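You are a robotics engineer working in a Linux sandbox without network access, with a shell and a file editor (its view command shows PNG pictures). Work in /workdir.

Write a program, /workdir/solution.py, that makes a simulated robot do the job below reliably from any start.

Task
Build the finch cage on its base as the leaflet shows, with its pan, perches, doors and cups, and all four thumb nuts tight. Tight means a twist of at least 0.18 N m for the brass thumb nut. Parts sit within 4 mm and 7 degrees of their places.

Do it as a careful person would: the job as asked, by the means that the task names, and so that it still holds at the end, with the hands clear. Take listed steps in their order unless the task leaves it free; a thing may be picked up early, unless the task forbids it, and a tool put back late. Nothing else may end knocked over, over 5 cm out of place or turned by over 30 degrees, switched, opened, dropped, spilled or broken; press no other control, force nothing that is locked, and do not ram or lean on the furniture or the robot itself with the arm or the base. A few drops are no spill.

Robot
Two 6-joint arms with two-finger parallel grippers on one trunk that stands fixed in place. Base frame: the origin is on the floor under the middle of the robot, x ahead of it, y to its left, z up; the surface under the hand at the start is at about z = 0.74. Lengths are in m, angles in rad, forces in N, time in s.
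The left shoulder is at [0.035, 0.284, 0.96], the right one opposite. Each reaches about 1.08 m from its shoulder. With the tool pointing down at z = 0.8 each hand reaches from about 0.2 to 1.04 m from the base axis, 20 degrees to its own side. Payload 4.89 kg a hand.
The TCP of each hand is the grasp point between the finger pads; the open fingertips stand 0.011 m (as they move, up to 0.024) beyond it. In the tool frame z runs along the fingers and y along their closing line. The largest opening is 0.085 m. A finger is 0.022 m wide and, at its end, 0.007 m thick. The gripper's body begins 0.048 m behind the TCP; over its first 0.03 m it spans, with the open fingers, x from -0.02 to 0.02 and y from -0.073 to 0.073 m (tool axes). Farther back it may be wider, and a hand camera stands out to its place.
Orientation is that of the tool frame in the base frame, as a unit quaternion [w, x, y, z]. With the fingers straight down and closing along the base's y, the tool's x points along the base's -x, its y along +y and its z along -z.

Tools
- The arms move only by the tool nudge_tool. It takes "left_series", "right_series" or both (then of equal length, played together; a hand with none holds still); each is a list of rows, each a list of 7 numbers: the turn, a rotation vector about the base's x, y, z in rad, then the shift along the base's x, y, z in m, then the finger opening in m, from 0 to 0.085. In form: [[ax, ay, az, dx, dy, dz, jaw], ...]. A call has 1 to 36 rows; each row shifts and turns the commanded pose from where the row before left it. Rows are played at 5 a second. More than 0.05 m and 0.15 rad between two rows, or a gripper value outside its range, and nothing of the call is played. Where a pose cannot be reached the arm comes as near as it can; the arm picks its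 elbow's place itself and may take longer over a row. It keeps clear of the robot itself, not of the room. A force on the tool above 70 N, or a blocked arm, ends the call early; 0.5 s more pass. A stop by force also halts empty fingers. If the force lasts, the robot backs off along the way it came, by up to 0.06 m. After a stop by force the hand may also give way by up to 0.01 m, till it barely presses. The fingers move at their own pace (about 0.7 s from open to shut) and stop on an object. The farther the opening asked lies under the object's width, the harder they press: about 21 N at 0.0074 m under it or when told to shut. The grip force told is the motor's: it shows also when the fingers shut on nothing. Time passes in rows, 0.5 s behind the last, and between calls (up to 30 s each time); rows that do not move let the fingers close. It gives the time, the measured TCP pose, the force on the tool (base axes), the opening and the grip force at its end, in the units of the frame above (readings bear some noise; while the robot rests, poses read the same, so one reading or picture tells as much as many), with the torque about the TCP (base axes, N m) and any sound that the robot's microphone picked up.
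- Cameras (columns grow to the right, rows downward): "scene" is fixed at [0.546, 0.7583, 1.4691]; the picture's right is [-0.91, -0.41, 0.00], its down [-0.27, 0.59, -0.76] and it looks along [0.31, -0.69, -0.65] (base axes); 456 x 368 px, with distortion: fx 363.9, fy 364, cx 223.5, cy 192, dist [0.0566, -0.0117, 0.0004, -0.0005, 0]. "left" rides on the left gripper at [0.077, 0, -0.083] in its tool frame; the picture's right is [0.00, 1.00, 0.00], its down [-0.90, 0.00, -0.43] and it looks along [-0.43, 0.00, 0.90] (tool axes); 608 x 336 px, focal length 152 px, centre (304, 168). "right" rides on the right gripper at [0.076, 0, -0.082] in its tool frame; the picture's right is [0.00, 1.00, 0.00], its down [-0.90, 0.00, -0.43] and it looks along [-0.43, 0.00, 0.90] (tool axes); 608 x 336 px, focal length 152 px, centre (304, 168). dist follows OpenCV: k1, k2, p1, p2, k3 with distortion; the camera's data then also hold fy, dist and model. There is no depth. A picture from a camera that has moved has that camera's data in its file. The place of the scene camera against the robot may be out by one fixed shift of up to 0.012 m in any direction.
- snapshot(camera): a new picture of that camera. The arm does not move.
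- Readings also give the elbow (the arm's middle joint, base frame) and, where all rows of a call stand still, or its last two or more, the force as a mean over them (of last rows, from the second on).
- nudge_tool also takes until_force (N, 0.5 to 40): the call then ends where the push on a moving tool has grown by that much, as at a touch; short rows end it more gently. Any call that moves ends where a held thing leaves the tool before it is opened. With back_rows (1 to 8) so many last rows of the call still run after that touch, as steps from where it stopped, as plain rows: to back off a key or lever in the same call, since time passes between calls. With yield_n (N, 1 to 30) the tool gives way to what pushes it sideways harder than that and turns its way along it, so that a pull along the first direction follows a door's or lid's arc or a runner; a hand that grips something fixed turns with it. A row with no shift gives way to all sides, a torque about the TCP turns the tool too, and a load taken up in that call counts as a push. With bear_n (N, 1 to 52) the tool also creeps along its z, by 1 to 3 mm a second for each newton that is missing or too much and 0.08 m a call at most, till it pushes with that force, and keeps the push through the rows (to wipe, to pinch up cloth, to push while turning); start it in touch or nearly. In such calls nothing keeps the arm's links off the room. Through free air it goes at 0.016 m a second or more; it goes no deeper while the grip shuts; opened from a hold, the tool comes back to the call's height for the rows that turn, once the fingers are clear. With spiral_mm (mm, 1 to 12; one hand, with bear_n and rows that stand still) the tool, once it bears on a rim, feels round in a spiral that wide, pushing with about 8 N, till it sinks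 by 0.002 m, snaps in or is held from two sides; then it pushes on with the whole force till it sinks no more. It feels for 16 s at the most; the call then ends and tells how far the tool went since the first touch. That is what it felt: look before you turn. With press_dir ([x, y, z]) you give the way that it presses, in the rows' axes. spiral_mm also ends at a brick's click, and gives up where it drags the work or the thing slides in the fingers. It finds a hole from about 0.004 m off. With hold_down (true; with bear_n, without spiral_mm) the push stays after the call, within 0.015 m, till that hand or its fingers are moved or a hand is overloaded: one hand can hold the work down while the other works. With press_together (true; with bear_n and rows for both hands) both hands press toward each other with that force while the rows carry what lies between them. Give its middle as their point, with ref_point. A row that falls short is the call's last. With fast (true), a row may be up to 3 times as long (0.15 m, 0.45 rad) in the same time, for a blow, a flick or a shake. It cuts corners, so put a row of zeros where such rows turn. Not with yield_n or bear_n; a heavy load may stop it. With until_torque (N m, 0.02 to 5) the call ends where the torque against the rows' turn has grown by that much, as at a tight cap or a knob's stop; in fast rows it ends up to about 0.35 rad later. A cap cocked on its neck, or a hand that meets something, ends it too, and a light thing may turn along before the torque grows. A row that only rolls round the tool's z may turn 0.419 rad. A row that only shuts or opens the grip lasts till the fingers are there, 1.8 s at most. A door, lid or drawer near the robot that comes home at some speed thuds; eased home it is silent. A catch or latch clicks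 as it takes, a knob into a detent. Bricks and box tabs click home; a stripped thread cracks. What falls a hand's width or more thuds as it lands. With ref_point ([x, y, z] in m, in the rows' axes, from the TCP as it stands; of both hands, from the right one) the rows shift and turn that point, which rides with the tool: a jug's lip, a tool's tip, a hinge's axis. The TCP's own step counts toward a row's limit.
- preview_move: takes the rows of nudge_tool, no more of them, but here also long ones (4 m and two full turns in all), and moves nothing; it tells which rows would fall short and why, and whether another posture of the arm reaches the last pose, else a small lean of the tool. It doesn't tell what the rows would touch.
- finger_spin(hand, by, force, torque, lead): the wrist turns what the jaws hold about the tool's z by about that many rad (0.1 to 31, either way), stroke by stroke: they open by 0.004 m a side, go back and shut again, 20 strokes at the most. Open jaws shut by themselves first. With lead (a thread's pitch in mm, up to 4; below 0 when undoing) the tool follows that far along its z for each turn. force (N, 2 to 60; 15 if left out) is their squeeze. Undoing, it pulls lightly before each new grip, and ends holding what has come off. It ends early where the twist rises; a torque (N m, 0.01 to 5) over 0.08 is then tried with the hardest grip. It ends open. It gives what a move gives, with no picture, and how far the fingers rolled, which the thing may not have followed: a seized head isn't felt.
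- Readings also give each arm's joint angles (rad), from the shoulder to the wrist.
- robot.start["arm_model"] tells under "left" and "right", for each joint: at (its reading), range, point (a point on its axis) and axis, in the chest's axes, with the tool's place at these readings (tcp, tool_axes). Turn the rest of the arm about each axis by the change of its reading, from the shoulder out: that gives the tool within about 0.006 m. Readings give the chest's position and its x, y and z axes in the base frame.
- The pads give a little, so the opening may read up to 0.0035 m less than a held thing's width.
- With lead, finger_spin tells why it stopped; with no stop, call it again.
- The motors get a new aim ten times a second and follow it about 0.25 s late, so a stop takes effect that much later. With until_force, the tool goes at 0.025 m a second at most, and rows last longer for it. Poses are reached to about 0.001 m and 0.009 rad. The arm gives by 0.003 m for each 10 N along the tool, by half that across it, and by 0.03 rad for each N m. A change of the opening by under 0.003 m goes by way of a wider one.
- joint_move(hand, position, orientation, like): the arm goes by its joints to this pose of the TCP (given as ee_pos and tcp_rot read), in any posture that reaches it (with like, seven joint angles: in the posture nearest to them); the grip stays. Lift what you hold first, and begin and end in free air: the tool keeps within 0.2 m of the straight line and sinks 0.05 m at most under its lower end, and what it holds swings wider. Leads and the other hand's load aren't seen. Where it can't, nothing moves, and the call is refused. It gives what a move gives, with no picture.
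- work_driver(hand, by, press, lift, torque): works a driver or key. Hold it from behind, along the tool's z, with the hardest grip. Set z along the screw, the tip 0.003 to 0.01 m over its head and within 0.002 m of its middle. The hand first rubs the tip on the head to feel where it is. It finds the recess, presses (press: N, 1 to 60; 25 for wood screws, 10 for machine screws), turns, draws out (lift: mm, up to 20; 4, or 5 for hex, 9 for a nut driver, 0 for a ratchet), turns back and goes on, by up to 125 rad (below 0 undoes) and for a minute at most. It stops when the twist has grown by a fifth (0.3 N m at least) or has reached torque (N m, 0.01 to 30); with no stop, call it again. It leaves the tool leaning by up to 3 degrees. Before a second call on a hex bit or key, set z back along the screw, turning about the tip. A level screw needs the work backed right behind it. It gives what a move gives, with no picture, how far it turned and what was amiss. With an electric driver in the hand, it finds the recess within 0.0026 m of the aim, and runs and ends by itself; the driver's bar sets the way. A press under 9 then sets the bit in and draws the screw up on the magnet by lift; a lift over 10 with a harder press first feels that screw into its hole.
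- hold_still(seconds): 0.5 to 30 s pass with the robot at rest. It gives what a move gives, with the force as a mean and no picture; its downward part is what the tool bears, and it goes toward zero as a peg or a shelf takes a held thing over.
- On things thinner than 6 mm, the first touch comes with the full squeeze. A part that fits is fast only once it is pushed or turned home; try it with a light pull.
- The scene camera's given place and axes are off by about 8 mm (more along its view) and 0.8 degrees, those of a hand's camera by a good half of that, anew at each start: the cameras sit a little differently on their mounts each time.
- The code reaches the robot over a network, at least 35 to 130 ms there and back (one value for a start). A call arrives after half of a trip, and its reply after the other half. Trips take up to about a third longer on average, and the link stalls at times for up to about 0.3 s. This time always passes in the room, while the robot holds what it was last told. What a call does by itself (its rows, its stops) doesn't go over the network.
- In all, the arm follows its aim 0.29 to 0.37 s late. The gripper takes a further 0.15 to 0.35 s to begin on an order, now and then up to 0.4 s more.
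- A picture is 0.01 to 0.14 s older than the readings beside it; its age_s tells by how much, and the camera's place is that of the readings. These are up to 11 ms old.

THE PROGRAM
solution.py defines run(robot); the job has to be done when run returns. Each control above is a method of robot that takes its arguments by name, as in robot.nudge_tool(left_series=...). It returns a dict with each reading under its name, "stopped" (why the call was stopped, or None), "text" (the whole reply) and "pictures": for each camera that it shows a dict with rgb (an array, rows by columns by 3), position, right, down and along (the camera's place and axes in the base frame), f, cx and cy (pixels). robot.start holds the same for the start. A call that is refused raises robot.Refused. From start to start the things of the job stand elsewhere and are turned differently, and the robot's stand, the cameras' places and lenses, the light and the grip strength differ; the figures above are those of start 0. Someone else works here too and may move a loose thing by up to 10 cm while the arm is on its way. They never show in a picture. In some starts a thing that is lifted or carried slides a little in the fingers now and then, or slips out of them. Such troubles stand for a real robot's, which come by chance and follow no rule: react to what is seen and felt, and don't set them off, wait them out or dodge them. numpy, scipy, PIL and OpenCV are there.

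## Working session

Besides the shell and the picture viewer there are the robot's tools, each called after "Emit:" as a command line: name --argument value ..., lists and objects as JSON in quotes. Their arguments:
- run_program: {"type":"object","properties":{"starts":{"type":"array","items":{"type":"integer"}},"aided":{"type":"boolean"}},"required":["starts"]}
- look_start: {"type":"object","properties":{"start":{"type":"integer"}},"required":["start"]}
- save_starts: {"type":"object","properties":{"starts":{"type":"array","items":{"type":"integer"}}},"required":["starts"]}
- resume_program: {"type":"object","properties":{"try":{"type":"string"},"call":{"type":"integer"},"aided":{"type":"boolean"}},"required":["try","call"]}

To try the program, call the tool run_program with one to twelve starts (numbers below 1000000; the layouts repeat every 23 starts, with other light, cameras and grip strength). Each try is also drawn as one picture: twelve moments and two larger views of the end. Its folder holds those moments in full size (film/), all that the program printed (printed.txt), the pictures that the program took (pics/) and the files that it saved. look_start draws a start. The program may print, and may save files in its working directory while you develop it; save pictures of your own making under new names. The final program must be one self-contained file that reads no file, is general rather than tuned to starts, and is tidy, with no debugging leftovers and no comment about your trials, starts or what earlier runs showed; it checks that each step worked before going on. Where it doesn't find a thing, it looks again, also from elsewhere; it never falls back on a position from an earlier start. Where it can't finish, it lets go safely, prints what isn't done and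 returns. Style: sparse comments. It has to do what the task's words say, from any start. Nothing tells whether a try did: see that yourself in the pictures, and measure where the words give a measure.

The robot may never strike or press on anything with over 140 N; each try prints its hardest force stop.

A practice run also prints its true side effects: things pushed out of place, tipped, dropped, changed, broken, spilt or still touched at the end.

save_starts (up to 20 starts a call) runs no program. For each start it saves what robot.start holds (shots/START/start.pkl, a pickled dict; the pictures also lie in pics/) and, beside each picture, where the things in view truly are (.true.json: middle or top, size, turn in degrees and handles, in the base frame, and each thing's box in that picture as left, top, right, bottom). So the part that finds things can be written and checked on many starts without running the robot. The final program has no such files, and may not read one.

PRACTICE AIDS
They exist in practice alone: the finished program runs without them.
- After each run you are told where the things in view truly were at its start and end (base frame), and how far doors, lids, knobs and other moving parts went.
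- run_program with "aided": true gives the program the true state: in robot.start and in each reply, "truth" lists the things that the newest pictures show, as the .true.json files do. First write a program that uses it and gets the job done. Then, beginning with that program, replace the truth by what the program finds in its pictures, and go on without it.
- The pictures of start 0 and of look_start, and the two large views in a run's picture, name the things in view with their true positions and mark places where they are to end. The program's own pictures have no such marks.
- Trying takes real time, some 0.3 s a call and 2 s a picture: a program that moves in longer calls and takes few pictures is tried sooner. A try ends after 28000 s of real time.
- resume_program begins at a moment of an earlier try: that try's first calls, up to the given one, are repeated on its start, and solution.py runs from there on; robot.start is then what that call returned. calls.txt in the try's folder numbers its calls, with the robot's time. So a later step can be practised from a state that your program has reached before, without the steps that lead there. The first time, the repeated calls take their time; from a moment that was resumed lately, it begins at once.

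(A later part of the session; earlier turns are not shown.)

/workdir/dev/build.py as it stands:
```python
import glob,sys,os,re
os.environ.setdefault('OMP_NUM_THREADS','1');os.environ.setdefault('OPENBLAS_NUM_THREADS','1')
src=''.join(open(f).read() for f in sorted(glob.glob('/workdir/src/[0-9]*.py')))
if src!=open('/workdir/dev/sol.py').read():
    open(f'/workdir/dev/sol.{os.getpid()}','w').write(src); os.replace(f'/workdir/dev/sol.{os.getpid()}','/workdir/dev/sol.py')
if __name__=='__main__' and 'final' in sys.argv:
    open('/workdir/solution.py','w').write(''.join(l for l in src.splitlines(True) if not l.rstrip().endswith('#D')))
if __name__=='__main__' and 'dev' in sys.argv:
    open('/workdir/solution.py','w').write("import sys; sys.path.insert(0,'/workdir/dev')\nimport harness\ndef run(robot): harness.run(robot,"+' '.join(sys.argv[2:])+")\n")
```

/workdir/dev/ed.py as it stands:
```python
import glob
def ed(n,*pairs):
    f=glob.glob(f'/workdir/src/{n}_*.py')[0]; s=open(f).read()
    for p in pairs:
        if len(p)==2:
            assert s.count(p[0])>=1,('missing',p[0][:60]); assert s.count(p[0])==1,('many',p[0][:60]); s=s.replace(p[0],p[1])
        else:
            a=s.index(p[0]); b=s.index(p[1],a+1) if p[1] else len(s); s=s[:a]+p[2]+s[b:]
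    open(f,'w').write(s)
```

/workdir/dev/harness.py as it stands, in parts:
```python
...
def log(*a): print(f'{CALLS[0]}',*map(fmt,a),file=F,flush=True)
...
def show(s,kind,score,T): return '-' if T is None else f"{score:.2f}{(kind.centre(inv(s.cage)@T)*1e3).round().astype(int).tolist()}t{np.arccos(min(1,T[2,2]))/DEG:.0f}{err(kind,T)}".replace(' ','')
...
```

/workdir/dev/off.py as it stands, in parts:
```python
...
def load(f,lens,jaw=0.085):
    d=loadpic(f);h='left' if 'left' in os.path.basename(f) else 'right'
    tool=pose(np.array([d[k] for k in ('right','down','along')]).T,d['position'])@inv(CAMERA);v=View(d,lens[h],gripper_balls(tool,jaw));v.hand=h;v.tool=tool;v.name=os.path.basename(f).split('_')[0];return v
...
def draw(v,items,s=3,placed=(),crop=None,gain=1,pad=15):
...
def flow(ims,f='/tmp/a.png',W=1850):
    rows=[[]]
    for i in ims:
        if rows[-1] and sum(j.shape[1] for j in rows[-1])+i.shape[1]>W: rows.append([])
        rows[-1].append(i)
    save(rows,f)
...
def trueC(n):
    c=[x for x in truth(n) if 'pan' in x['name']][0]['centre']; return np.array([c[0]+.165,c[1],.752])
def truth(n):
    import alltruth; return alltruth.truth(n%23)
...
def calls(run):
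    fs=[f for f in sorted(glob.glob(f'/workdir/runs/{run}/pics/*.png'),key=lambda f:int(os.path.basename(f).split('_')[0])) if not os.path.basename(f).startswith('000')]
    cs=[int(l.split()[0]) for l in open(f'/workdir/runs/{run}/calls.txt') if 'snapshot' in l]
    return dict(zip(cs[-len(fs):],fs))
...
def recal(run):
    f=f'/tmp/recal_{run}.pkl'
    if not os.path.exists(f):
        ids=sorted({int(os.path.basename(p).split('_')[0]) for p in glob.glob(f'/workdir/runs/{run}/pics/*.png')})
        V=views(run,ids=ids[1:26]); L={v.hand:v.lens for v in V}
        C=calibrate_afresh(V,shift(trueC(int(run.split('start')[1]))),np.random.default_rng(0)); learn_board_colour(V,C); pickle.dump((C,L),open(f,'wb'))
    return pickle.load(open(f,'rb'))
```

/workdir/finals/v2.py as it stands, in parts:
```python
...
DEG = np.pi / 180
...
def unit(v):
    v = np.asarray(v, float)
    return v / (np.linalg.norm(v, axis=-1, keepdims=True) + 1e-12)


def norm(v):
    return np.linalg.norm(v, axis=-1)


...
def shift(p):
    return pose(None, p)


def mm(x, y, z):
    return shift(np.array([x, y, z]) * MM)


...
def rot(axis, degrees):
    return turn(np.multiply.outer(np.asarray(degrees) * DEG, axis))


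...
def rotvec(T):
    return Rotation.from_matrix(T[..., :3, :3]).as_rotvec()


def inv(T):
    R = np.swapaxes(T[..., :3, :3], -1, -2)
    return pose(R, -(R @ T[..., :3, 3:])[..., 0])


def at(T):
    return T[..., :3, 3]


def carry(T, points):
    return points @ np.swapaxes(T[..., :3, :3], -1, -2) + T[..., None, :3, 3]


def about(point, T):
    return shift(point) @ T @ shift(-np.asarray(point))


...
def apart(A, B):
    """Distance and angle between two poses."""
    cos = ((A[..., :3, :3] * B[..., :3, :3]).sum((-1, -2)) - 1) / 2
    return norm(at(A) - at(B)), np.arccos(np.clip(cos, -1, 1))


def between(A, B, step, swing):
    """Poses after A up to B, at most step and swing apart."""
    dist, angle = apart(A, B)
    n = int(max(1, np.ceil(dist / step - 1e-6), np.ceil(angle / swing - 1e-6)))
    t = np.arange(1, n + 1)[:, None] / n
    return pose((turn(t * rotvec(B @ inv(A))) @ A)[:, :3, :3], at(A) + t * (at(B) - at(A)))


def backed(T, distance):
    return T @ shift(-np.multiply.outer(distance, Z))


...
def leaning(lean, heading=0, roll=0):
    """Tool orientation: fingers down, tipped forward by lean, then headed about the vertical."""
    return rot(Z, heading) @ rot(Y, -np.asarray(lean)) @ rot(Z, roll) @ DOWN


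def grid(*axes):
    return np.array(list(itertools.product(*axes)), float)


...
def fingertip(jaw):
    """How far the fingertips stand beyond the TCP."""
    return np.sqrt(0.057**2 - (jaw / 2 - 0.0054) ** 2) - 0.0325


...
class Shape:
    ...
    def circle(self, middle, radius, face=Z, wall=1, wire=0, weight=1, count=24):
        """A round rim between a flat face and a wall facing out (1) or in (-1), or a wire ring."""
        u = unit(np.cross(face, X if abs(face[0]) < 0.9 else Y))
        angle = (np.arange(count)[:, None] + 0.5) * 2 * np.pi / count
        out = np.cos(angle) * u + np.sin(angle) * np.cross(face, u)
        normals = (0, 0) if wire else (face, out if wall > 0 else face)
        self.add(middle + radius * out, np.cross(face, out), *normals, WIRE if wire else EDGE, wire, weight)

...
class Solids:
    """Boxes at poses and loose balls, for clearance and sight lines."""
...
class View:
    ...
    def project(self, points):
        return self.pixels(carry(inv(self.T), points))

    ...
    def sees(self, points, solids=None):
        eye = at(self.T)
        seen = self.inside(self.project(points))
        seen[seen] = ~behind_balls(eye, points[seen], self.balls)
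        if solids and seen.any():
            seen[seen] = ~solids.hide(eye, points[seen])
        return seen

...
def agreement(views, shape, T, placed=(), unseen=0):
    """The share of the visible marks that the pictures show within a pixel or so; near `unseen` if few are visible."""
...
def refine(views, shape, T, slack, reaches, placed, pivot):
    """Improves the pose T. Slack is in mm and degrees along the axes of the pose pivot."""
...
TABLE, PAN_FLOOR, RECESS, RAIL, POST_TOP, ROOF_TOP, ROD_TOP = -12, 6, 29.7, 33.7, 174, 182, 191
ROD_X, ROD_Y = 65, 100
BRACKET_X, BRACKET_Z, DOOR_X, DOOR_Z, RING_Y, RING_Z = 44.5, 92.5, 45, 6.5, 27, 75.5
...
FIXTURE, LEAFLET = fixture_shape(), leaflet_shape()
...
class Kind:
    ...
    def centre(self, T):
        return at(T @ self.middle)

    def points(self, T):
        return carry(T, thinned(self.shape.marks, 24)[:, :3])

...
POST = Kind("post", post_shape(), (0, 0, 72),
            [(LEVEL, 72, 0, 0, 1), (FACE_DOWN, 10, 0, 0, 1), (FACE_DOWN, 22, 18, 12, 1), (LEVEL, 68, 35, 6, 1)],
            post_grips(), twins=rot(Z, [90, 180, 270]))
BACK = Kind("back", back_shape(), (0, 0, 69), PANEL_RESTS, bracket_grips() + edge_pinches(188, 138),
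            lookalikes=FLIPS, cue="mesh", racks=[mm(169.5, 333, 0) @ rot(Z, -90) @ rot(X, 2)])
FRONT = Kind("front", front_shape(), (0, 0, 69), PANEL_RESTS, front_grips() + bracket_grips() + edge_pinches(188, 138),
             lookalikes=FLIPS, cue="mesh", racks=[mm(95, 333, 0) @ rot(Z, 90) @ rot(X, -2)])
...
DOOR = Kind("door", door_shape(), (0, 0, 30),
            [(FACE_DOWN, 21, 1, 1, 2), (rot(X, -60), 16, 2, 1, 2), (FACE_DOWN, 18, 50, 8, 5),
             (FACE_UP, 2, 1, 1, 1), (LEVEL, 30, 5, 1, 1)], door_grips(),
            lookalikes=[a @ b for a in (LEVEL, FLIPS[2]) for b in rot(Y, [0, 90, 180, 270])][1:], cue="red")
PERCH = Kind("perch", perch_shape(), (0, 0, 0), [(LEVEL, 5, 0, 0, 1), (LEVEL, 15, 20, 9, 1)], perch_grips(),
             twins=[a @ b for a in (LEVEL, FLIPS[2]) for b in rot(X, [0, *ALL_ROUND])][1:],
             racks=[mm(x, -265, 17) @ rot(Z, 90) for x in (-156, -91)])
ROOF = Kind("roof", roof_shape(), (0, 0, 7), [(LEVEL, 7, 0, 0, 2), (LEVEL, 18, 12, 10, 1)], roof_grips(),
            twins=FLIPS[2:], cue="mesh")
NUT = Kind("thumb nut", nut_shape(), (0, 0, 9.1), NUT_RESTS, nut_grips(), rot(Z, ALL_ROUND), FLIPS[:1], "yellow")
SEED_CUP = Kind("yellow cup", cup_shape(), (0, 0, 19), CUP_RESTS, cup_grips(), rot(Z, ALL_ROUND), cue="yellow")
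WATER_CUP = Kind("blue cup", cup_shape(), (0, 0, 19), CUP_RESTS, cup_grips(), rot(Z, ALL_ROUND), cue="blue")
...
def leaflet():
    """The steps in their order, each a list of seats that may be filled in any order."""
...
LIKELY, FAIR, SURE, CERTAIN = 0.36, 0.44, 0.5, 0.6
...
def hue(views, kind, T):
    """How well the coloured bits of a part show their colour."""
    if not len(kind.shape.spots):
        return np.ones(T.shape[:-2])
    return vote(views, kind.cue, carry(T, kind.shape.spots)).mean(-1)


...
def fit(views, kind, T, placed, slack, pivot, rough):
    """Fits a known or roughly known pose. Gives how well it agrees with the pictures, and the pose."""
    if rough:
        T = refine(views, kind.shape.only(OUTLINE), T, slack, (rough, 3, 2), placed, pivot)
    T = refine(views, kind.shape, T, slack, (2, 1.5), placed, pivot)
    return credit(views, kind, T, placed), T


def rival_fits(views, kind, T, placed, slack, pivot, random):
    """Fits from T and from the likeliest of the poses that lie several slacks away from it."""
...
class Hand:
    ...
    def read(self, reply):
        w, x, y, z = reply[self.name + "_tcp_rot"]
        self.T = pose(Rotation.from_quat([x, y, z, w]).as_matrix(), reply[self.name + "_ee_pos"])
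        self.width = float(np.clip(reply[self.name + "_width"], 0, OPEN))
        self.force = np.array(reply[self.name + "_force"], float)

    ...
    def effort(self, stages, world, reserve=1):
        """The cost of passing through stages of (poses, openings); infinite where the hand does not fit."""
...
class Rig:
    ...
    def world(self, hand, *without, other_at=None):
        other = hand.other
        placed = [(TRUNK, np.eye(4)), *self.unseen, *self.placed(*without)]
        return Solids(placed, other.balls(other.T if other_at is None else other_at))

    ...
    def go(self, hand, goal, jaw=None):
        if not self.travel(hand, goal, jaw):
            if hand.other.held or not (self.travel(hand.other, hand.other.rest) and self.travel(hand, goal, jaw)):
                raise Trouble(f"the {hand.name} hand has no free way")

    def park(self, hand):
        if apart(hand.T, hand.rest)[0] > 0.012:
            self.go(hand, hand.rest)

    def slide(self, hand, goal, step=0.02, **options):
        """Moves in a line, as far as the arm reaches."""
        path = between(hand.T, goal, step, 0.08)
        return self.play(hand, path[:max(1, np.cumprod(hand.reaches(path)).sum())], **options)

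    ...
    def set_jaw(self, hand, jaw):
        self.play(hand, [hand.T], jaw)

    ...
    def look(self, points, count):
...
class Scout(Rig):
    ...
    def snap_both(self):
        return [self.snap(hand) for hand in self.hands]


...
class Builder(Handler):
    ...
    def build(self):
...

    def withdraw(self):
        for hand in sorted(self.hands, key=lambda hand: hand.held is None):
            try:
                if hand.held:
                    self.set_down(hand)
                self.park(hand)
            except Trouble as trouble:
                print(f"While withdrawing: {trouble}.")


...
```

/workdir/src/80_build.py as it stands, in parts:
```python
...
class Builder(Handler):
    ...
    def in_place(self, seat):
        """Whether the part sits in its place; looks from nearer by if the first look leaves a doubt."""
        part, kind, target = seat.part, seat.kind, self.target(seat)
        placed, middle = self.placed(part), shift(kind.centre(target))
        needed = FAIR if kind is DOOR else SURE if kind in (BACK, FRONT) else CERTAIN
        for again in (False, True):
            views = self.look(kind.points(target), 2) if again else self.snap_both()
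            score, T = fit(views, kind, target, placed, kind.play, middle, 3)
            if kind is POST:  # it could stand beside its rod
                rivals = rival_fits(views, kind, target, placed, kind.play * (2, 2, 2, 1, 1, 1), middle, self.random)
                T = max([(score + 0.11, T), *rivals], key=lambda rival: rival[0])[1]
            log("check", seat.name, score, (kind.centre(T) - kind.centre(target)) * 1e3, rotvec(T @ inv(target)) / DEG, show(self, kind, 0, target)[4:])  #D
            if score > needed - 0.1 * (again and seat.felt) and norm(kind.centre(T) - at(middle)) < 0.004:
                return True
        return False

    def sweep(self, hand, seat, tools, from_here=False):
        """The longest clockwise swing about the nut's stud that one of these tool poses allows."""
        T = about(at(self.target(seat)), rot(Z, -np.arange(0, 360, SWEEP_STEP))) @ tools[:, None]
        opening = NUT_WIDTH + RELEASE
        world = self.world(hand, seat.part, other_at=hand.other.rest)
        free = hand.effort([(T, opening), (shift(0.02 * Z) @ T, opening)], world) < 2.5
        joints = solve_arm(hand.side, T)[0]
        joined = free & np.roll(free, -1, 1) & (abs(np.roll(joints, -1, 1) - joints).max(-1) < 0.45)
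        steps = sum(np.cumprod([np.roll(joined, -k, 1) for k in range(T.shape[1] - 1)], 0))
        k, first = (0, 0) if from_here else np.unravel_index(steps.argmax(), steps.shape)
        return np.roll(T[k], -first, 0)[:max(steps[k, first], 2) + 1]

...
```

```bash
cd /workdir/dev; cat > /tmp/cupt.py <<'E'
import sys; sys.path.insert(0,'/workdir/dev')
from off import *
run='031_start342'; c=calls(run); C,L=recal(run); seats=sum(leaflet(),[]); ims=[]
print((at(C)-trueC(342))*1e3)
for s,groups in ((seats[-2],[(754,755)]),(seats[-1],[(775,776),(779,781)])):
  P=[(FIXTURE.boxes,C)]+[(t.kind.shape.boxes,C@t.T) for t in seats if t is not s]; T=C@s.T; k=s.kind
  for g in groups:
    V=[load(c[i],L,.05) for i in g]
    sc,F=fit(V,k,T,P,k.play,shift(k.centre(T)),3)
    print(g,sc,(k.centre(F)-k.centre(T))*1e3,rotvec(F@inv(T))/DEG,[hue([v],k,F) for v in V])
    placed=P[1:]
    fits=[refine(V, FIXTURE, C, (2, 2, 0.02, 0.01, 0.01, 0.3), reaches, placed, C) for reaches in ((2, 1.5), (12, 8, 5, 3, 2, 1.5))]
    print('   base',[(round(agreement(V,FIXTURE,U,placed),2),((at(U)-at(C))*1e3).round(1)) for U in (C,*fits)])
    ims+=[draw(v,[(k.shape,F)],4,P,'auto',pad=25) for v in V]
flow(ims)
E
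python3 /tmp/cupt.py
```

```text
[ 0.81 -1.39 -0.5 ]
(754, 755) 0.6799124104629801 [ 0.69  0.04 -0.55] [-0.49  0.22 -0.01] [np.float64(0.8446697187704381), np.float64(0.7185066678146058)]
   base [(np.float64(0.62), array([0., 0., 0.])), (np.float64(0.71), array([ 0.2, -1.3, -0. ])), (np.float64(0.71), array([ 0.2, -1.3, -0. ]))]
(775, 776) 0.578386793009228 [ 0.06  0.08 -1.8 ] [ 1.82  0.23 -0.  ] [np.float64(0.07048734341943336), np.float64(0.3874504674335398)]
   base [(np.float64(0.54), array([0., 0., 0.])), (np.float64(0.66), array([ 1. , -0.8,  0. ])), (np.float64(0.68), array([ 1. , -2.9, -0. ]))]
(779, 781) 0.4339765948173016 [-0.5  -0.37 -0.34] [ 0.36  0.42 -0.  ] [np.float64(0.702189050898319), np.float64(0.6194360020005386)]
   base [(np.float64(0.34), array([0., 0., 0.])), (np.float64(0.43), array([ 0.4, -2.2, -0. ])), (np.float64(0.51), array([-1.8, -2.8, -0. ]))]
```

View /tmp/a.png

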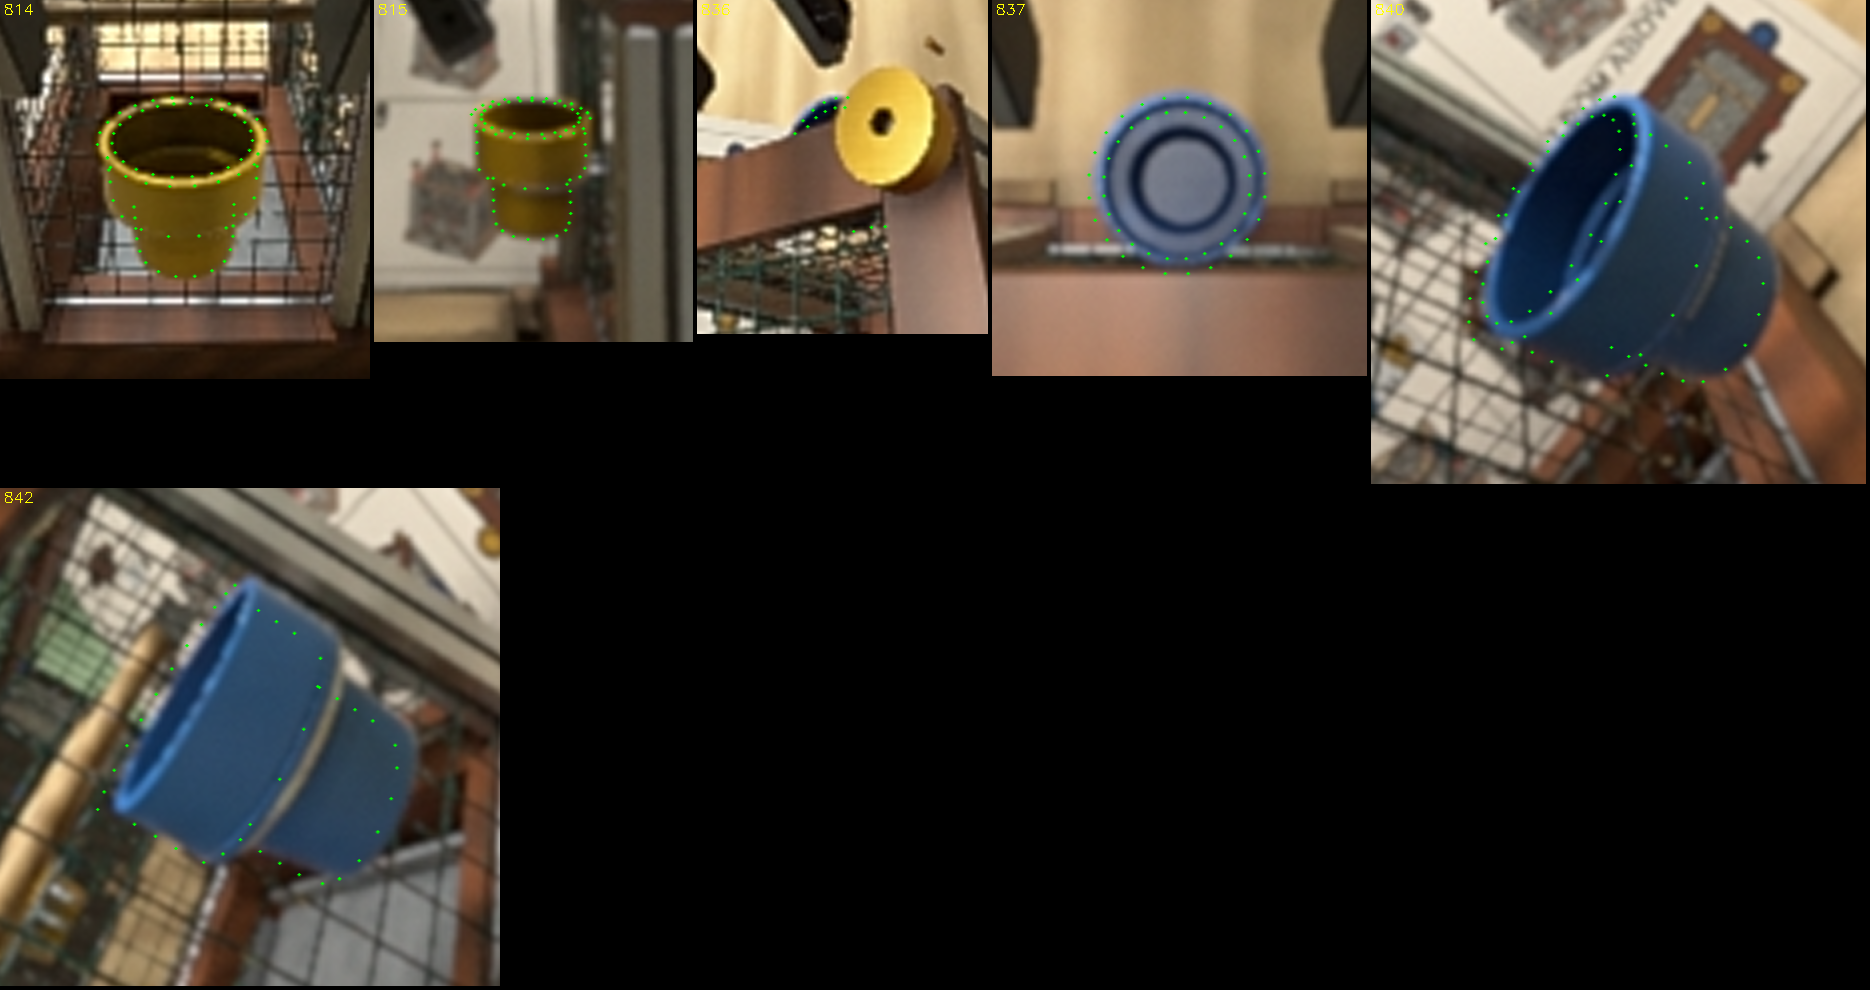

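```bash
cd /workdir/dev; python3 - <<'E'
from ed import ed
s=open('/workdir/src/80_build.py').read()
a=s.index("        part, kind, target = seat.part, seat.kind, self.target(seat)\n"); b=s.index("    def sweep(")
s=s[:a]+'''        def shows(views, reach, needed, within):
            score, T = fit(views, kind, target, placed, kind.play, middle, reach)
            if kind is POST:  # it could stand beside its rod
                rivals = rival_fits(views, kind, target, placed, kind.play * (2, 2, 2, 1, 1, 1), middle, self.random)
                T = max([(score + 0.11, T), *rivals], key=lambda rival: rival[0])[1]
            log("check", seat.name, score, (kind.centre(T) - kind.centre(target)) * 1e3, rotvec(T @ inv(target)) / DEG, show(self, kind, 0, target)[4:])  #D
            return score > needed and norm(kind.centre(T) - at(middle)) < within

        kind, target = seat.kind, self.target(seat)
        placed, middle = self.placed(seat.part), shift(kind.centre(target))
        usual = FAIR if kind is DOOR else SURE if kind in (BACK, FRONT) else CERTAIN
        if shows(self.snap_both(), 3, usual, 0.004):
            return True
        close_ups = self.look(kind.points(target), 2)
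        return any(shows(close_ups, reach, usual - 0.1 * seat.felt, 0.004 + 0.001 * seat.felt) for reach in (3, 6, 9))

'''+s[b:]
open('/workdir/src/80_build.py','w').write(s)
E
cat > /tmp/cupt.py <<'E'
import sys; sys.path.insert(0,'/workdir/dev')
from off import *
run='031_start342'; c=calls(run); C,L=recal(run); seats=sum(leaflet(),[]); ims=[]
s=seats[-1]; P=[(FIXTURE.boxes,C)]+[(t.kind.shape.boxes,C@t.T) for t in seats if t is not s]; T=C@s.T; k=s.kind
V=[load(c[i],L,.05) for i in (779,781)]
for r in (3,6,9):
    sc,F=fit(V,k,T,P,k.play,shift(k.centre(T)),r)
    print(r,sc,(k.centre(F)-k.centre(T))*1e3,rotvec(F@inv(T))/DEG)
E
python3 /tmp/cupt.py
cat > pdrift.py <<'E'
from off import *
run=sys.argv[1]; c=calls(run); C,L=recal(run); seats=sum(leaflet(),[]); K=sorted(c)
big=[i for i in range(1,len(K)) if K[i]-K[i-1]>30]; print([K[i] for i in big]); ims=[]
for k in K[big[0]-12:big[-1]+18]:
    v=load(c[k],L,.04)
    for s in seats:
        if s.kind is not PERCH: continue
        P=[(FIXTURE.boxes,C)]+[(t.kind.shape.boxes,C@t.T) for t in seats if t.kind in (ROOF,POST)]
        e=at(C@s.T@mm(-61,0,0)); d=e-at(v.T)
        if norm(d)<.26 and v.sees(e[None],Solids(P)).all() and abs(unit(d)[0])<.85:
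            u=v.project(e[None])[0]; h=v.f*.02/carry(inv(v.T),e[None])[0,2]; z=90/h
            im=cv2.warpAffine(v.rgb[...,::-1].copy(),np.array([[z,0,90-z*u[0]],[0,z,90-z*u[1]]]),(180,180),flags=cv2.INTER_CUBIC)
            for p in v.project(carry(C@s.T@mm(-61,0,0),at(rot(X,range(0,360,45))@mm(0,4.8,0)))): cv2.circle(im,tuple(((p-u)*z+90).round().astype(int).tolist()),1,(0,255,0),-1)
            im=im[::-1,::-1].copy(); cv2.putText(im,f'{k}{v.hand[0]} {s.name[0]}',(3,14),0,.5,(0,255,0),1); ims.append(im)
flow(ims)
E
python3 pdrift.py 031_start381
```

```text
3 0.4339765948173016 [-0.5  -0.37 -0.34] [ 0.36  0.42 -0.  ]
6 0.5458168520798943 [ 0.26 -0.85 -3.  ] [-1.65  3.72  0.01]
9 0.5466812631015756 [ 0.09 -1.65 -2.17] [-2.82  1.78  0.  ]
[577, 666, 716, 766]
```

View /tmp/a.png

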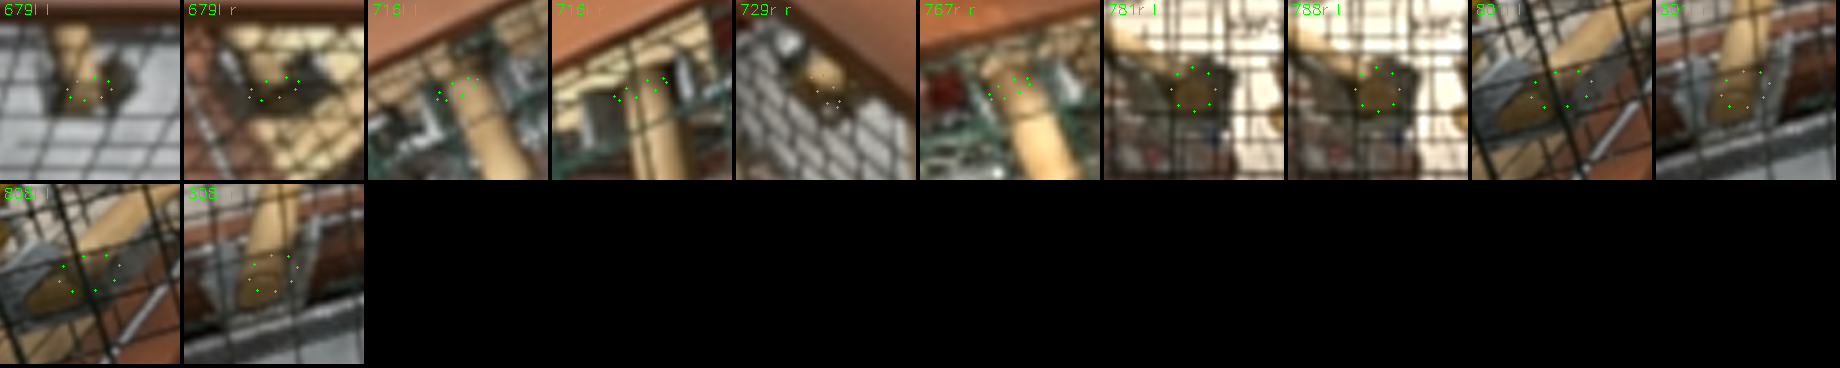

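```bash
cd /workdir/dev; cat > pstep.py <<'E'
import sys,glob,os,re,numpy as np,alltruth,collections
S=collections.defaultdict(lambda:[0,0,0,0,0])
for run in sorted(glob.glob('/workdir/runs/0[23]*')):
    if not os.path.exists(run+'/truth.txt') or not sys.argv[1]<=run.split('/')[-1]<sys.argv[2] or 'start55' in run or 'start42' in run: continue
    c=[x for x in alltruth.truth(int(run.split('start')[1])%23) if 'pan' in x['name']][0]['centre']; C=np.array([c[0]+.165,c[1],.752])
    act={}; step=''; t0=0
    for l in open(run+'/log.txt'):
        m=re.match(r'(\d+) == (.*?) \d+s',l)
        if m: step=m[2].replace(' thumb','') if 'nut' in m[2] else m[2].split()[-1]
        m=re.match(r'(\d+)   mv (\d+)s (\w) (\d+) (\S*)',l)
        if m: a=re.sub(r'[\d.\[\],-]','',m[5]) or ('jaw' if m[4]=='1' else 'move'); act[int(m[1])]=(step,a if 'nut' in step else '',int(m[2])-t0); t0=int(m[2])
    last={}
    for l in open(run+'/truth.txt'):
        k,r=l.split(' ',1); k=int(k)
        for n,c,y,t in eval(r):
            if 'perch' in n and c:
                p=np.round((np.array(c)-C)*1e3)
                if abs(p[2]-131)<1.5 and abs(p[0])<6:
                    s=p[1]>0
                    if s in last:
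                        A=act.get(k,('snap','',0)); d=p[0]-last[s]; e=S[A[:2]]; e[0]+=1; e[1]+=max(d,0); e[2]+=min(d,0); e[3]+=A[2]
                    last[s]=p[0]
for k,v in sorted(S.items()):
    if v[1] or v[2]: print(*k,'n',v[0],'secs',v[3],'+%d %d net %d'%(v[1],v[2],v[1]+v[2]))
E
python3 pstep.py 022 031; echo; python3 pstep.py 020 022; awk '$1>=555 && $1<=600' ../runs/021_start12/log.txt | cut -c1-120 | head -30
```

```text
cup  n 998 secs 3100 +2 -2 net 0
door  n 2391 secs 7086 +83 -105 net -22
front left nut besaps n 16 secs 136 +1 -1 net 0
front left nut ffTrue n 72 secs 340 +0 -1 net -1
front left nut ffTrueuo n 72 secs 250 +2 -1 net 1
front left nut jaw n 209 secs 275 +1 -4 net -3
front left nut uf n 266 secs 479 +11 -18 net -7
front left nut uo n 42 secs 122 +1 -3 net -2
front right nut besaps n 4 secs 30 +1 -1 net 0
front right nut ffTrue n 60 secs 264 +0 -1 net -1
front right nut ffTrueuo n 60 secs 206 +4 -4 net 0
front right nut jaw n 132 secs 172 +3 -1 net 2
front right nut uf n 120 secs 218 +2 -4 net -2
perch  n 381 secs 987 +8 -12 net -4
rear left nut besaps n 12 secs 82 +4 -1 net 3
rear left nut ffTrue n 72 secs 208 +2 0 net 2
rear left nut ffTrueuo n 72 secs 144 +4 -15 net -11
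rear left nut jaw n 190 secs 254 +4 -5 net -1
rear left nut uf n 224 secs 402 +20 -16 net 4
rear left nut uo n 36 secs 100 +0 -9 net -9
rear right nut besaps n 9 secs 84 +3 -1 net 2
rear right nut ffTrue n 54 secs 152 +0 -1 net -1
rear right nut ffTrueuo n 54 secs 118 +8 -1 net 7
rear right nut jaw n 147 secs 202 +2 -14 net -12
rear right nut uf n 171 secs 312 +9 -8 net 1
rear right nut uo n 27 secs 79 +1 -2 net -1
roof  n 510 secs 1508 +2 -3 net -1

  n 227 secs 562 +41 -31 net 10
rear left nut ffTrue n 40 secs 132 +9 -3 net 6
rear left nut ffTrueuo n 40 secs 76 +1 -23 net -22
rear left nut jaw n 68 secs 82 +18 0 net 18
rear left nut uf n 24 secs 40 +1 0 net 1
rear left nut uo n 10 secs 26 +1 0 net 1
snap  n 175 secs 0 +3 -6 net -3
555   mv 1088s r 9  [65.3 -106.6 239.2] e [0.0 -0.1 -0.1] 0.37 F [0.0 -0.2 -0.5] w36.4 
556   mv 1090s r 5 uf4 [65.2 -106.5 217.7] e [-0.1 0.0 0.4] 0.23 F [0.6 -0.4 0.2] w36.4 
557   mv 1091s r 1  [65.3 -106.6 217.8] e [0.1 -0.1 0.1] 0.00 F [0.4 0.6 0.6] w25.6 
558   mv 1094s r 7 ffTrueuo0.2 [61.0 -92.1 217.3] e [-0.7 2.2 0.4] 0.34 F [0.7 2.9 2.8] w25.6 
559   mv 1097s r 8 ffTrue [65.3 -109.0 214.9] e [0.0 -2.5 -2.0] 0.20 F [0.2 0.1 0.3] w37.0 
560   mv 1098s r 1  [65.3 -109.0 215.1] e [0.0 0.0 0.2] 0.00 F [0.9 -1.0 0.0] w25.8 
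561   mv 1101s r 7 ffTrueuo0.2 [61.2 -91.0 215.4] e [-0.5 3.3 -1.0] 0.43 F [-5.2 0.7 -3.9] w25.2 
562   mv 1104s r 8 ffTrue [66.6 -109.3 219.4] e [1.3 -2.8 3.0] 0.54 F [-0.9 -0.1 -0.5] w36.4 
563   mv 1106s r 1  [65.5 -109.5 218.1] e [-1.1 -0.2 -1.3] 0.32 F [-5.2 -0.4 -0.3] w25.3 
564   mv 1108s r 7 ffTrueuo0.2 [61.3 -90.8 217.8] e [-0.4 3.5 1.8] 0.60 F [-4.1 7.2 4.5] w25.3 
565   mv 1112s r 8 ffTrue [66.9 -109.8 213.0] e [1.6 -3.3 -3.0] 0.67 F [-0.3 0.4 -0.3] w36.4 
566   mv 1114s r 1  [65.7 -110.4 213.6] e [-1.2 -0.6 0.6] 0.36 F [-3.1 -1.1 0.4] w25.3 
567   mv 1116s r 7 ffTrueuo0.2 [60.6 -90.1 213.5] e [-1.1 4.2 -2.1] 0.51 F [-5.3 5.9 -3.4] w25.3 
568   mv 1120s r 8 ffTrue [67.8 -110.9 218.4] e [2.5 -4.4 2.8] 0.82 F [0.0 0.8 -1.1] w36.3 
569   mv 1121s r 1  [66.7 -110.7 218.6] e [-1.1 0.2 0.2] 0.57 F [-5.6 0.0 0.1] w25.0 
570   mv 1124s r 7 ffTrueuo0.2 [60.2 -89.7 217.8] e [-1.5 4.6 2.6] 0.29 F [-7.3 6.6 5.7] w25.0 
571   mv 1127s r 8 ffTrue [67.8 -110.3 209.9] e [2.5 -3.8 -5.3] 0.32 F [-0.1 0.4 0.1] w36.6 
572   mv 1129s r 1  [66.2 -109.9 210.6] e [-1.6 0.4 0.7] 0.34 F [-6.1 -1.0 0.5] w25.9 
573   mv 1131s r 7 ffTrueuo0.2 [62.8 -91.7 211.3] e [1.1 2.6 -3.4] 0.57 F [-4.9 6.6 -5.9] w25.9 
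574   mv 1134s r 8 ffTrue [65.4 -109.4 217.8] e [0.1 -2.9 3.1] 0.79 F [-0.1 0.0 -0.5] w36.6 
575   mv 1136s r 1  [65.5 -110.1 218.9] e [0.1 -0.7 1.1] 0.51 F [0.3 -0.8 0.3] w25.5 
576   mv 1139s r 7 ffTrueuo0.2 [60.0 -90.6 218.3] e [-1.7 3.7 4.0] 0.49 F [-5.7 6.3 7.8] w25.2 
577   mv 1142s r 8 ffTrue [67.5 -111.1 210.0] e [2.2 -4.6 -4.3] 0.41 F [-0.3 0.4 -0.1] w36.4 
578   mv 1143s r 1  [66.4 -111.3 210.4] e [-1.1 -0.2 0.4] 0.30 F [-5.3 -1.2 0.4] w26.0 
579   mv 1146s r 7 ffTrueuo0.2 [60.6 -90.9 210.9] e [-1.1 3.4 -3.0] 0.75 F [-6.6 5.1 -4.5] w25.1 
580   mv 1149s r 8 ffTrue [67.5 -110.4 216.4] e [2.2 -3.9 2.5] 0.70 F [0.3 -0.3 0.8] w36.2 
581   mv 1150s r 1  [66.1 -109.7 216.5] e [-1.4 0.7 0.1] 0.43 F [-5.2 -0.8 1.2] w25.0 
582   mv 1153s r 7 ffTrueuo0.2 [61.1 -90.5 215.8] e [-0.6 3.8 2.3] 0.45 F [-3.6 7.7 3.9] w25.0 
583   mv 1156s r 8 ffTrue [67.3 -109.6 211.7] e [2.0 -3.1 -1.8] 0.56 F [0.4 0.0 0.5] w36.2 
584   mv 1158s r 1  [65.9 -109.7 210.7] e [-1.4 -0.1 -1.0] 0.33 F [-5.1 -0.4 1.5] w25.2 
```

```bash
cd /workdir/dev; awk '$1>=396 && $1<=419' ../runs/027_start49/log.txt | cut -c1-120; awk '$1>=520 && $1<=550' ../runs/022_start18/log.txt | cut -c1-120; grep -m1 "^500 " ../runs/027_start49/truth.txt | tr ')' '\n' | cut -c1-60 | sort | uniq | head -20
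```

```text
396   mv 868s l 5  [-132.7 162.9 66.8] e [-0.4 -0.3 -0.1] 0.11 F [-0.1 -0.4 0.7] w25.5 
396 put rear left thumb nut left tool z [0.6 0.0 -0.8] x [-0.8 -0.0 -0.6]
397   mv 871s l 11  [56.7 98.4 239.5] e [0.7 -1.6 -0.3] 0.17 F [-0.2 -0.4 0.4] w25.5 
398 inhand 1 0.69 [-0.1 0.1 0.0 0.0 0.1 -0.0]  0.72 [-0.6 0.1 0.6 0.0 1.7 -0.0] [66,98,222]t0
398 base 0.39 0.40 [0.3 -0.6 -0.0]
399   mv 873s l 3 uf3 [55.9 100.1 224.2] e [0.0 0.1 -0.6] 0.23 F [-0.3 -0.2 -0.8] w25.5 
400   mv 875s l 6 uf2 [55.8 100.2 214.7] e [-0.1 0.2 1.9] 0.19 F [-0.9 0.1 -4.0] w25.5 F!
400 touch [-0.1 0.2 -0.1]
401   mv 876s l 2 uf3 [53.9 99.6 217.3] e [0.1 -0.6 2.6] 0.19 F [1.2 -1.0 0.7] w25.5 
402   mv 882s l 2 be4sa5ps[0, 0, -1] [55.9 100.6 214.6] e [2.0 1.0 -2.7] 0.63 F [-5.4 1.5 1.0] w25.5 STOP 2 (left hand):
402 spiral [0.0 0.6 -0.2]
403   mv 883s l 2 uf3 [55.0 100.9 214.7] e [1.1 0.3 0.1] 0.28 F [0.3 -1.2 0.2] w25.5 F!
404   mv 884s l 3 uf3 [55.8 100.5 214.7] e [-2.1 -0.1 0.1] 0.16 F [-0.1 -0.1 -0.3] w25.5 F!
405   mv 887s l 9 uo0.21 [62.5 109.4 214.6] e [-0.1 0.5 -0.1] 0.12 F [-3.1 1.3 -2.9] w25.1 
406   mv 889s l 1  [62.3 109.4 214.7] e [-0.2 0.0 0.1] 0.00 F [-0.3 -0.6 0.2] w36.4 
407   mv 890s l 5  [52.7 140.9 253.0] e [0.2 1.0 -0.0] 0.00 F [0.2 -0.6 -0.5] w36.4 
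407 sweep left 13 [0.6 0.3 -0.8]
408   mv 895s l 17  [56.9 94.7 239.3] e [-0.8 -1.4 0.3] 0.24 F [-0.1 0.7 -0.8] w36.4 
409   mv 896s l 5 uf4 [58.3 96.4 216.5] e [0.6 0.3 -0.5] 0.35 F [-0.5 -0.4 -0.7] w36.4 
410   mv 898s l 1  [58.0 96.5 216.7] e [-0.3 0.1 0.2] 0.16 F [-1.2 -0.1 -0.3] w26.0 
411   mv 899s l 4 ffTrueuo0.21 [62.2 107.4 216.7] e [0.3 -0.4 0.0] 0.52 F [-0.2 1.2 -0.1] w26.0 
412   mv 903s l 6 ffTrue [57.5 95.8 215.6] e [-0.2 -0.3 -1.1] 0.32 F [0.2 0.7 -1.1] w36.9 
413   mv 904s l 1  [56.6 96.7 215.8] e [-0.9 0.9 0.2] 0.19 F [-0.3 -1.8 0.3] w26.2 
414   mv 906s l 4 ffTrueuo0.21 [62.0 108.2 215.7] e [0.1 0.4 -0.7] 0.07 F [-2.2 -0.8 1.1] w26.2 
415   mv 908s l 6 ffTrue [58.8 95.3 217.2] e [1.1 -0.8 0.8] 0.30 F [-0.2 0.8 -0.1] w36.9 
415 tight at 5.67
416   mv 910s l 1  [59.0 94.4 216.8] e [0.2 -0.9 -0.4] 0.33 F [1.2 0.2 0.3] w36.9 
417   mv 912s l 3  [58.9 94.5 242.3] e [-0.1 0.1 0.5] 0.00 F [-0.1 -0.5 -0.2] w36.9 
419 check rear left thumb nut 0.77 [1.7 -0.1 -0.2] [-1.5 0.0 0.1] [65,100,196]t0
419 == rear right thumb nut 912s cpu99 02:40
520   mv 1116s r 11 uo0.21 [-68.0 -98.6 214.6] e [-0.1 -0.2 -0.1] 0.27 F [3.1 -0.7 0.2] w25.1 
521   mv 1118s r 1  [-68.0 -98.6 214.6] e [0.0 0.0 0.0] 0.00 F [-0.1 -0.3 -0.4] w36.3 
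522   mv 1120s r 5  [-77.5 -95.1 264.4] e [0.6 -1.1 1.0] 0.13 F [0.2 -0.2 0.5] w36.3 
522 sweep left 44 [-0.0 0.0 -1.0]
523   mv 1123s r 12  [-241.0 -479.4 308.3] e [-1.1 0.0 -0.5] 0.39 F [-0.3 0.2 0.6] w36.3 
524   mv 1128s l 22  [-64.2 -99.8 235.7] e [0.8 0.2 -1.8] 0.12 F [-0.1 0.3 0.4] w36.9 
525   mv 1130s l 5 uf4 [-65.7 -99.7 216.2] e [-0.7 0.3 0.7] 0.17 F [-0.5 0.1 1.0] w36.9 
526   mv 1131s l 1  [-65.7 -99.6 216.2] e [0.0 0.1 0.0] 0.00 F [0.6 -0.2 0.4] w25.6 
527   mv 1135s l 15 ffTrueuo0.21 [-65.7 -99.7 215.1] e [-0.7 0.3 0.5] 0.48 F [0.8 0.3 3.3] w25.6 
528   mv 1139s l 16 ffTrue [-63.9 -100.2 213.6] e [1.1 -0.2 -1.0] 0.44 F [0.0 -0.7 0.1] w36.2 
529   mv 1141s l 1  [-64.0 -100.4 213.6] e [-0.1 -0.2 0.0] 0.41 F [0.0 -0.8 0.3] w25.6 
530   mv 1144s l 15 ffTrueuo0.21 [-64.4 -99.9 212.9] e [0.6 0.1 -0.7] 0.44 F [6.3 -1.7 0.4] w25.6 
531   mv 1150s l 16 ffTrue [-66.5 -100.1 213.0] e [-1.5 -0.1 -0.6] 0.53 F [0.0 0.9 0.0] w36.8 
532   mv 1151s l 1  [-65.9 -99.2 213.1] e [0.6 0.9 0.1] 0.11 F [1.9 2.1 0.0] w25.6 
533   mv 1154s l 15 ffTrueuo0.21 [-65.9 -99.8 212.1] e [-0.9 0.2 -0.6] 0.38 F [-5.3 3.9 -0.4] w25.6 
534   mv 1159s l 16 ffTrue [-64.9 -101.2 213.0] e [0.1 -1.2 0.3] 0.51 F [0.8 -0.1 -1.0] w36.7 
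535   mv 1161s l 1  [-64.6 -100.4 212.9] e [0.3 0.8 -0.1] 0.11 F [2.0 2.7 -0.6] w25.5 
536   mv 1164s l 15 ffTrueuo0.21 [-64.5 -100.2 212.0] e [0.5 -0.2 0.3] 0.55 F [0.8 2.4 0.2] w25.5 
537   mv 1169s l 16 ffTrue [-64.9 -100.9 211.9] e [0.1 -0.9 0.2] 0.36 F [-0.2 0.1 0.2] w36.8 
538   mv 1170s l 1  [-64.5 -100.4 211.9] e [0.4 0.5 0.0] 0.16 F [1.1 3.1 0.4] w25.5 
539   mv 1174s l 15 ffTrueuo0.21 [-64.8 -100.0 210.8] e [0.2 -0.0 0.0] 0.44 F [2.3 2.4 2.3] w25.5 
540   mv 1178s l 16 ffTrue [-65.7 -99.5 208.9] e [-0.7 0.5 -1.9] 0.47 F [0.2 -0.8 -0.2] w36.8 
541   mv 1180s l 1  [-65.8 -99.7 209.2] e [-0.1 -0.2 0.3] 0.11 F [0.4 0.1 -0.3] w25.4 
542   mv 1183s l 15 ffTrueuo0.21 [-65.7 -99.7 208.1] e [-0.7 0.3 -1.7] 0.28 F [-4.2 0.3 0.0] w25.4 
543   mv 1188s l 16 ffTrue [-64.3 -101.1 212.5] e [0.7 -1.1 2.7] 0.27 F [-0.3 0.6 -0.6] w36.4 
544   mv 1190s l 1  [-64.0 -100.6 212.6] e [0.3 0.5 0.1] 0.16 F [0.9 1.8 1.1] w25.6 
545   mv 1191s l 15 ffTrueuo0.21 [-65.2 -99.7 211.6] e [-0.2 0.3 2.3] 45.83 F [0.2 4.0 0.0] w25.2 T!
546   mv 1193s l 3 ffTrue [-63.9 -101.1 208.9] e [1.1 -1.1 -0.7] 1.12 F [0.4 0.9 -0.5] w36.2 
547   mv 1194s l 1  [-65.2 -99.0 210.1] e [-0.2 1.0 0.5] 0.28 F [0.3 0.3 0.5] w36.2 
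548   mv 1195s l 1  [-65.3 -99.5 210.2] e [-0.1 -0.5 0.1] 0.47 F [-0.9 -1.8 0.7] w25.3 
549   mv 1200s l 20 uo0.3 [-64.9 -99.5 210.2] e [0.0 -0.1 0.0] 21.76 F [-0.5 0.6 0.5] w25.3 T!
549 twist 0.30 True 18.09 [1.0 5.0 -18.0]
550   mv 1201s l 1  [-64.9 -99.5 210.2] e [0.0 0.0 0.0] 0.11 F [0.8 -0.1 0.6] w36.5 
550 tight at 0.27
, ('blue water cup', [0.795, -0.444, 0.771], -178.0, 0
, ('cage back', [0.968, -0.051, 0.855], 90.0, 0
, ('cage front', [0.847, -0.051, 0.855], -91.0, 0
, ('cage roof', [0.91, -0.05, 0.95], -90.0, 0
, ('grooved post', [0.845, -0.15, 0.854], -90.0, 0
, ('grooved post', [0.845, 0.05, 0.854], -90.0, 0
, ('grooved post', [0.975, -0.151, 0.854], -89.0, 0
, ('grooved post', [0.975, 0.049, 0.854], -90.0, 0
, ('ringed cage end', [0.91, 0.073, 0.855], 180.0, 0
, ('ringed cage end', [0.911, -0.175, 0.855], 0.0, 0
, ('sliding mesh door', [0.83, -0.097, 0.822], -91.0, 1
, ('sliding mesh door', [0.832, -0.007, 0.822], -91.0, 2
, ('wooden perch', [0.91, -0.007, 0.883], 90.0, 90
, ('wooden perch', [0.91, -0.096, 0.883], -90.0, 90
, ('yellow seed cup', [0.948, 0.42, 0.759], -46.0, 0
500 [('zinc sand pan', [0.879, -0.051, 0.769], -90.0, 0
]
```

```bash
cd /workdir/dev; python3 - <<'E'
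from ed import ed
ed(80,("""    def withdraw(self):
""",'''    def ease_front_in(self, force=1.5):
        """Takes up the front's play with a fingertip, and so the slack of perches that have crept against it."""
        touches = self.cage @ mm(-ROD_X, 0, RAIL + BRACKET_Z) @ leaning(*grid((60, 70, 80), (-10, 0, 10)).T)
        touches, inward = backed(touches, fingertip(0)), self.cage[:3, 0]
        starts = shift(-0.025 * inward) @ touches
        stages = [(starts, 0), (shift(-0.012 * inward) @ touches, 0)]
        costs = np.array([hand.effort(stages, self.world(hand, other_at=hand.other.rest)) for hand in self.hands])
        side, k = np.unravel_index(costs.argmin(), costs.shape)
        hand = self.hands[side]
        log("ease", hand.name, costs, starts[k][:3, 2])  #D
        self.park(hand.other)
        self.go(hand, starts[k], 0.004)
        self.feel(hand, shift(-0.01 * inward) @ touches[k], 3, 0.005)
        self.feel(hand, shift(0.001 * inward) @ touches[k], force, 0.0005)
        self.slide(hand, starts[k], 0.008)

    def withdraw(self):
'''))
E
cat >> harness.py <<'E'
def trial(b):
    start=int(os.getcwd().split('start')[-1]); order,precise=TRIALS[start]
    nuts={s.name[:-10]:s for s in b.seats if s.thread}
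    b.steps=[st for st in b.steps if st[0].kind not in (NUT,SEED_CUP,WATER_CUP)]+[[nuts[n]] for n in order]
    if precise:
        play=b.play; set_jaw=b.set_jaw; goal=[None]; opt=[dict(yield_n=30)]
        def p(h,path,jaws=None,**k):
            if k.get('fast') and k.get('until_torque'):
                stud=at(next(s for s in b.seats if s.thread and s.part and not s.done).part.T)
                fine=[about(stud,rot(Z,a))@T for T in path for a in (16,8,0)]
                fine=fine[apart(np.array(fine[:4]),h.T)[1].argmin():]
                fine=[*between(h.T,fine[0],.02,.14),*fine[1:]]
                try: return play(h,fine,jaws,until_torque=k['until_torque'],**opt[0])
                except Trouble as t:
                    log('REFUSED',t); opt[0]={}; return play(h,fine,jaws,until_torque=k['until_torque'])
            goal[0]=path[-1] if k.get('fast') else None
            return play(h,path,jaws,**k)
        def sj(h,j):
            if goal[0] is not None and j<h.jaw: g=goal[0]; goal[0]=None; play(h,[g]*3,[h.jaw,h.jaw,j],yield_n=30)
            else: set_jaw(h,j)
        b.play=p; b.set_jaw=sj
    b.build()
    LIMIT[0]=CALLS[0]+100; log('==','nudge',f'{NOW[0]:.0f}s')
    feel=b.feel
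    def stepwise(h,goal,force,step=.003):
        if step>.001: return feel(h,goal,force,step)
        for T in between(h.T,goal,.001,1):
            if feel(h,T,force,step): return True
    if start%2: b.feel=stepwise
    b.ease_front_in(1.5); b.feel=feel
    b.ease_front_in(4)
TRIALS={13:(['rear left','front left'],0),18:(['front right','rear right'],0),36:(['rear left','front left'],1),41:(['front right','rear right'],1)}
E
sed -n 1,60p fuzz.py
```

```text
# planner test with random slides, pivots and failed grasps: python3 fuzz.py seed layout..
from fake import *
import fake
class B3(B):
    take_measure=Builder.take_measure
    def snap_both(s): return []
    def measure(s,h,v,*a,**k):
        r=s.r; kind=h.held.kind
        if s.fresh and s.slid.get(h.held,0)<2 and r.random()<(.7,.25)[s.slid.get(h.held,0)]:
            s.slid[h.held]=s.slid.get(h.held,0)+1
            d=r.uniform(.2,1)*(.028 if kind is POST else .005 if kind in (NUT,PERCH,PAN,ROOF) else .008 if kind is DOOR else .014); g=-h.T[2,:3]*(1,0,1); a=r.normal()*(8 if kind in (POST,DOOR) else 4)
            piv=np.array([0,0,fingertip(h.width)-.011]); h.grip=shift(d*g)@about(piv,rot(Y,a))@h.grip
            if kind in (BACK,FRONT) and .015<h.width<.03 and r.random()<.7: h.firm=False; h.grip=about(piv,rot(X,r.normal()*5)@rot(Z,r.normal()*5))@h.grip
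        s.fresh=False
    def close_on(s,h,p,T,g):
        key=(p,round(at(T)[0],2),round(at(T)[1],2),round(at(T)[2],2),round(T[0,2],1),round(T[1,2],1))
        if s.bad.setdefault(key,s.r.random()<.12): raise Trouble('miss')
        super().close_on(h,p,T,g); s.fresh=True
    def feel_in(s,h,seat,home):
        ok=super().feel_in(h,seat,home)
        if not ok: s.notes.append('NOTIN '+seat.name)
        return ok and s.r.random()>.06
fake.B=B3
if __name__=='__main__':
  only=[a for a in sys.argv[2:] if not a.isdigit()]
  for n in [a for a in sys.argv[2:] if a.isdigit()]:
    harness.F=open(f'/tmp/fuzz{n}.log','w'); b=make(n); t=time.time(); b.slid={}; b.bad={}; out=[]
    for i,g in enumerate(list(b.steps)):
        b.seats=g; b.steps=[g]; b.notes=[]; b.r=np.random.default_rng([int(sys.argv[1]),int(n),i]); b.random=np.random.default_rng(i)
        if not only or any(o in g[0].kind.name for o in only):
            try: b.build()
            except Trouble: b.notes.append('FAILED')
            except Exception: b.notes.append('CRASH '+traceback.format_exc()[-500:])
        N=[x.split(': ')[-1][:-1].replace('the ','') if x[0]=='[' else x[:2] if x[:2]=='HO' else x for x in b.notes]
        if len(N)>7 or any(x!='HO' and x!='miss' and 'shifted' not in x and 'would not' not in x for x in N): out.append(f'\n   {g[0].name}: '+','.join('sh' if 'shifted' in x else x for x in N))
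        skip(b,b.seats)
    print(n,f'cpu{time.time()-t:.0f}',*out,flush=True)
```

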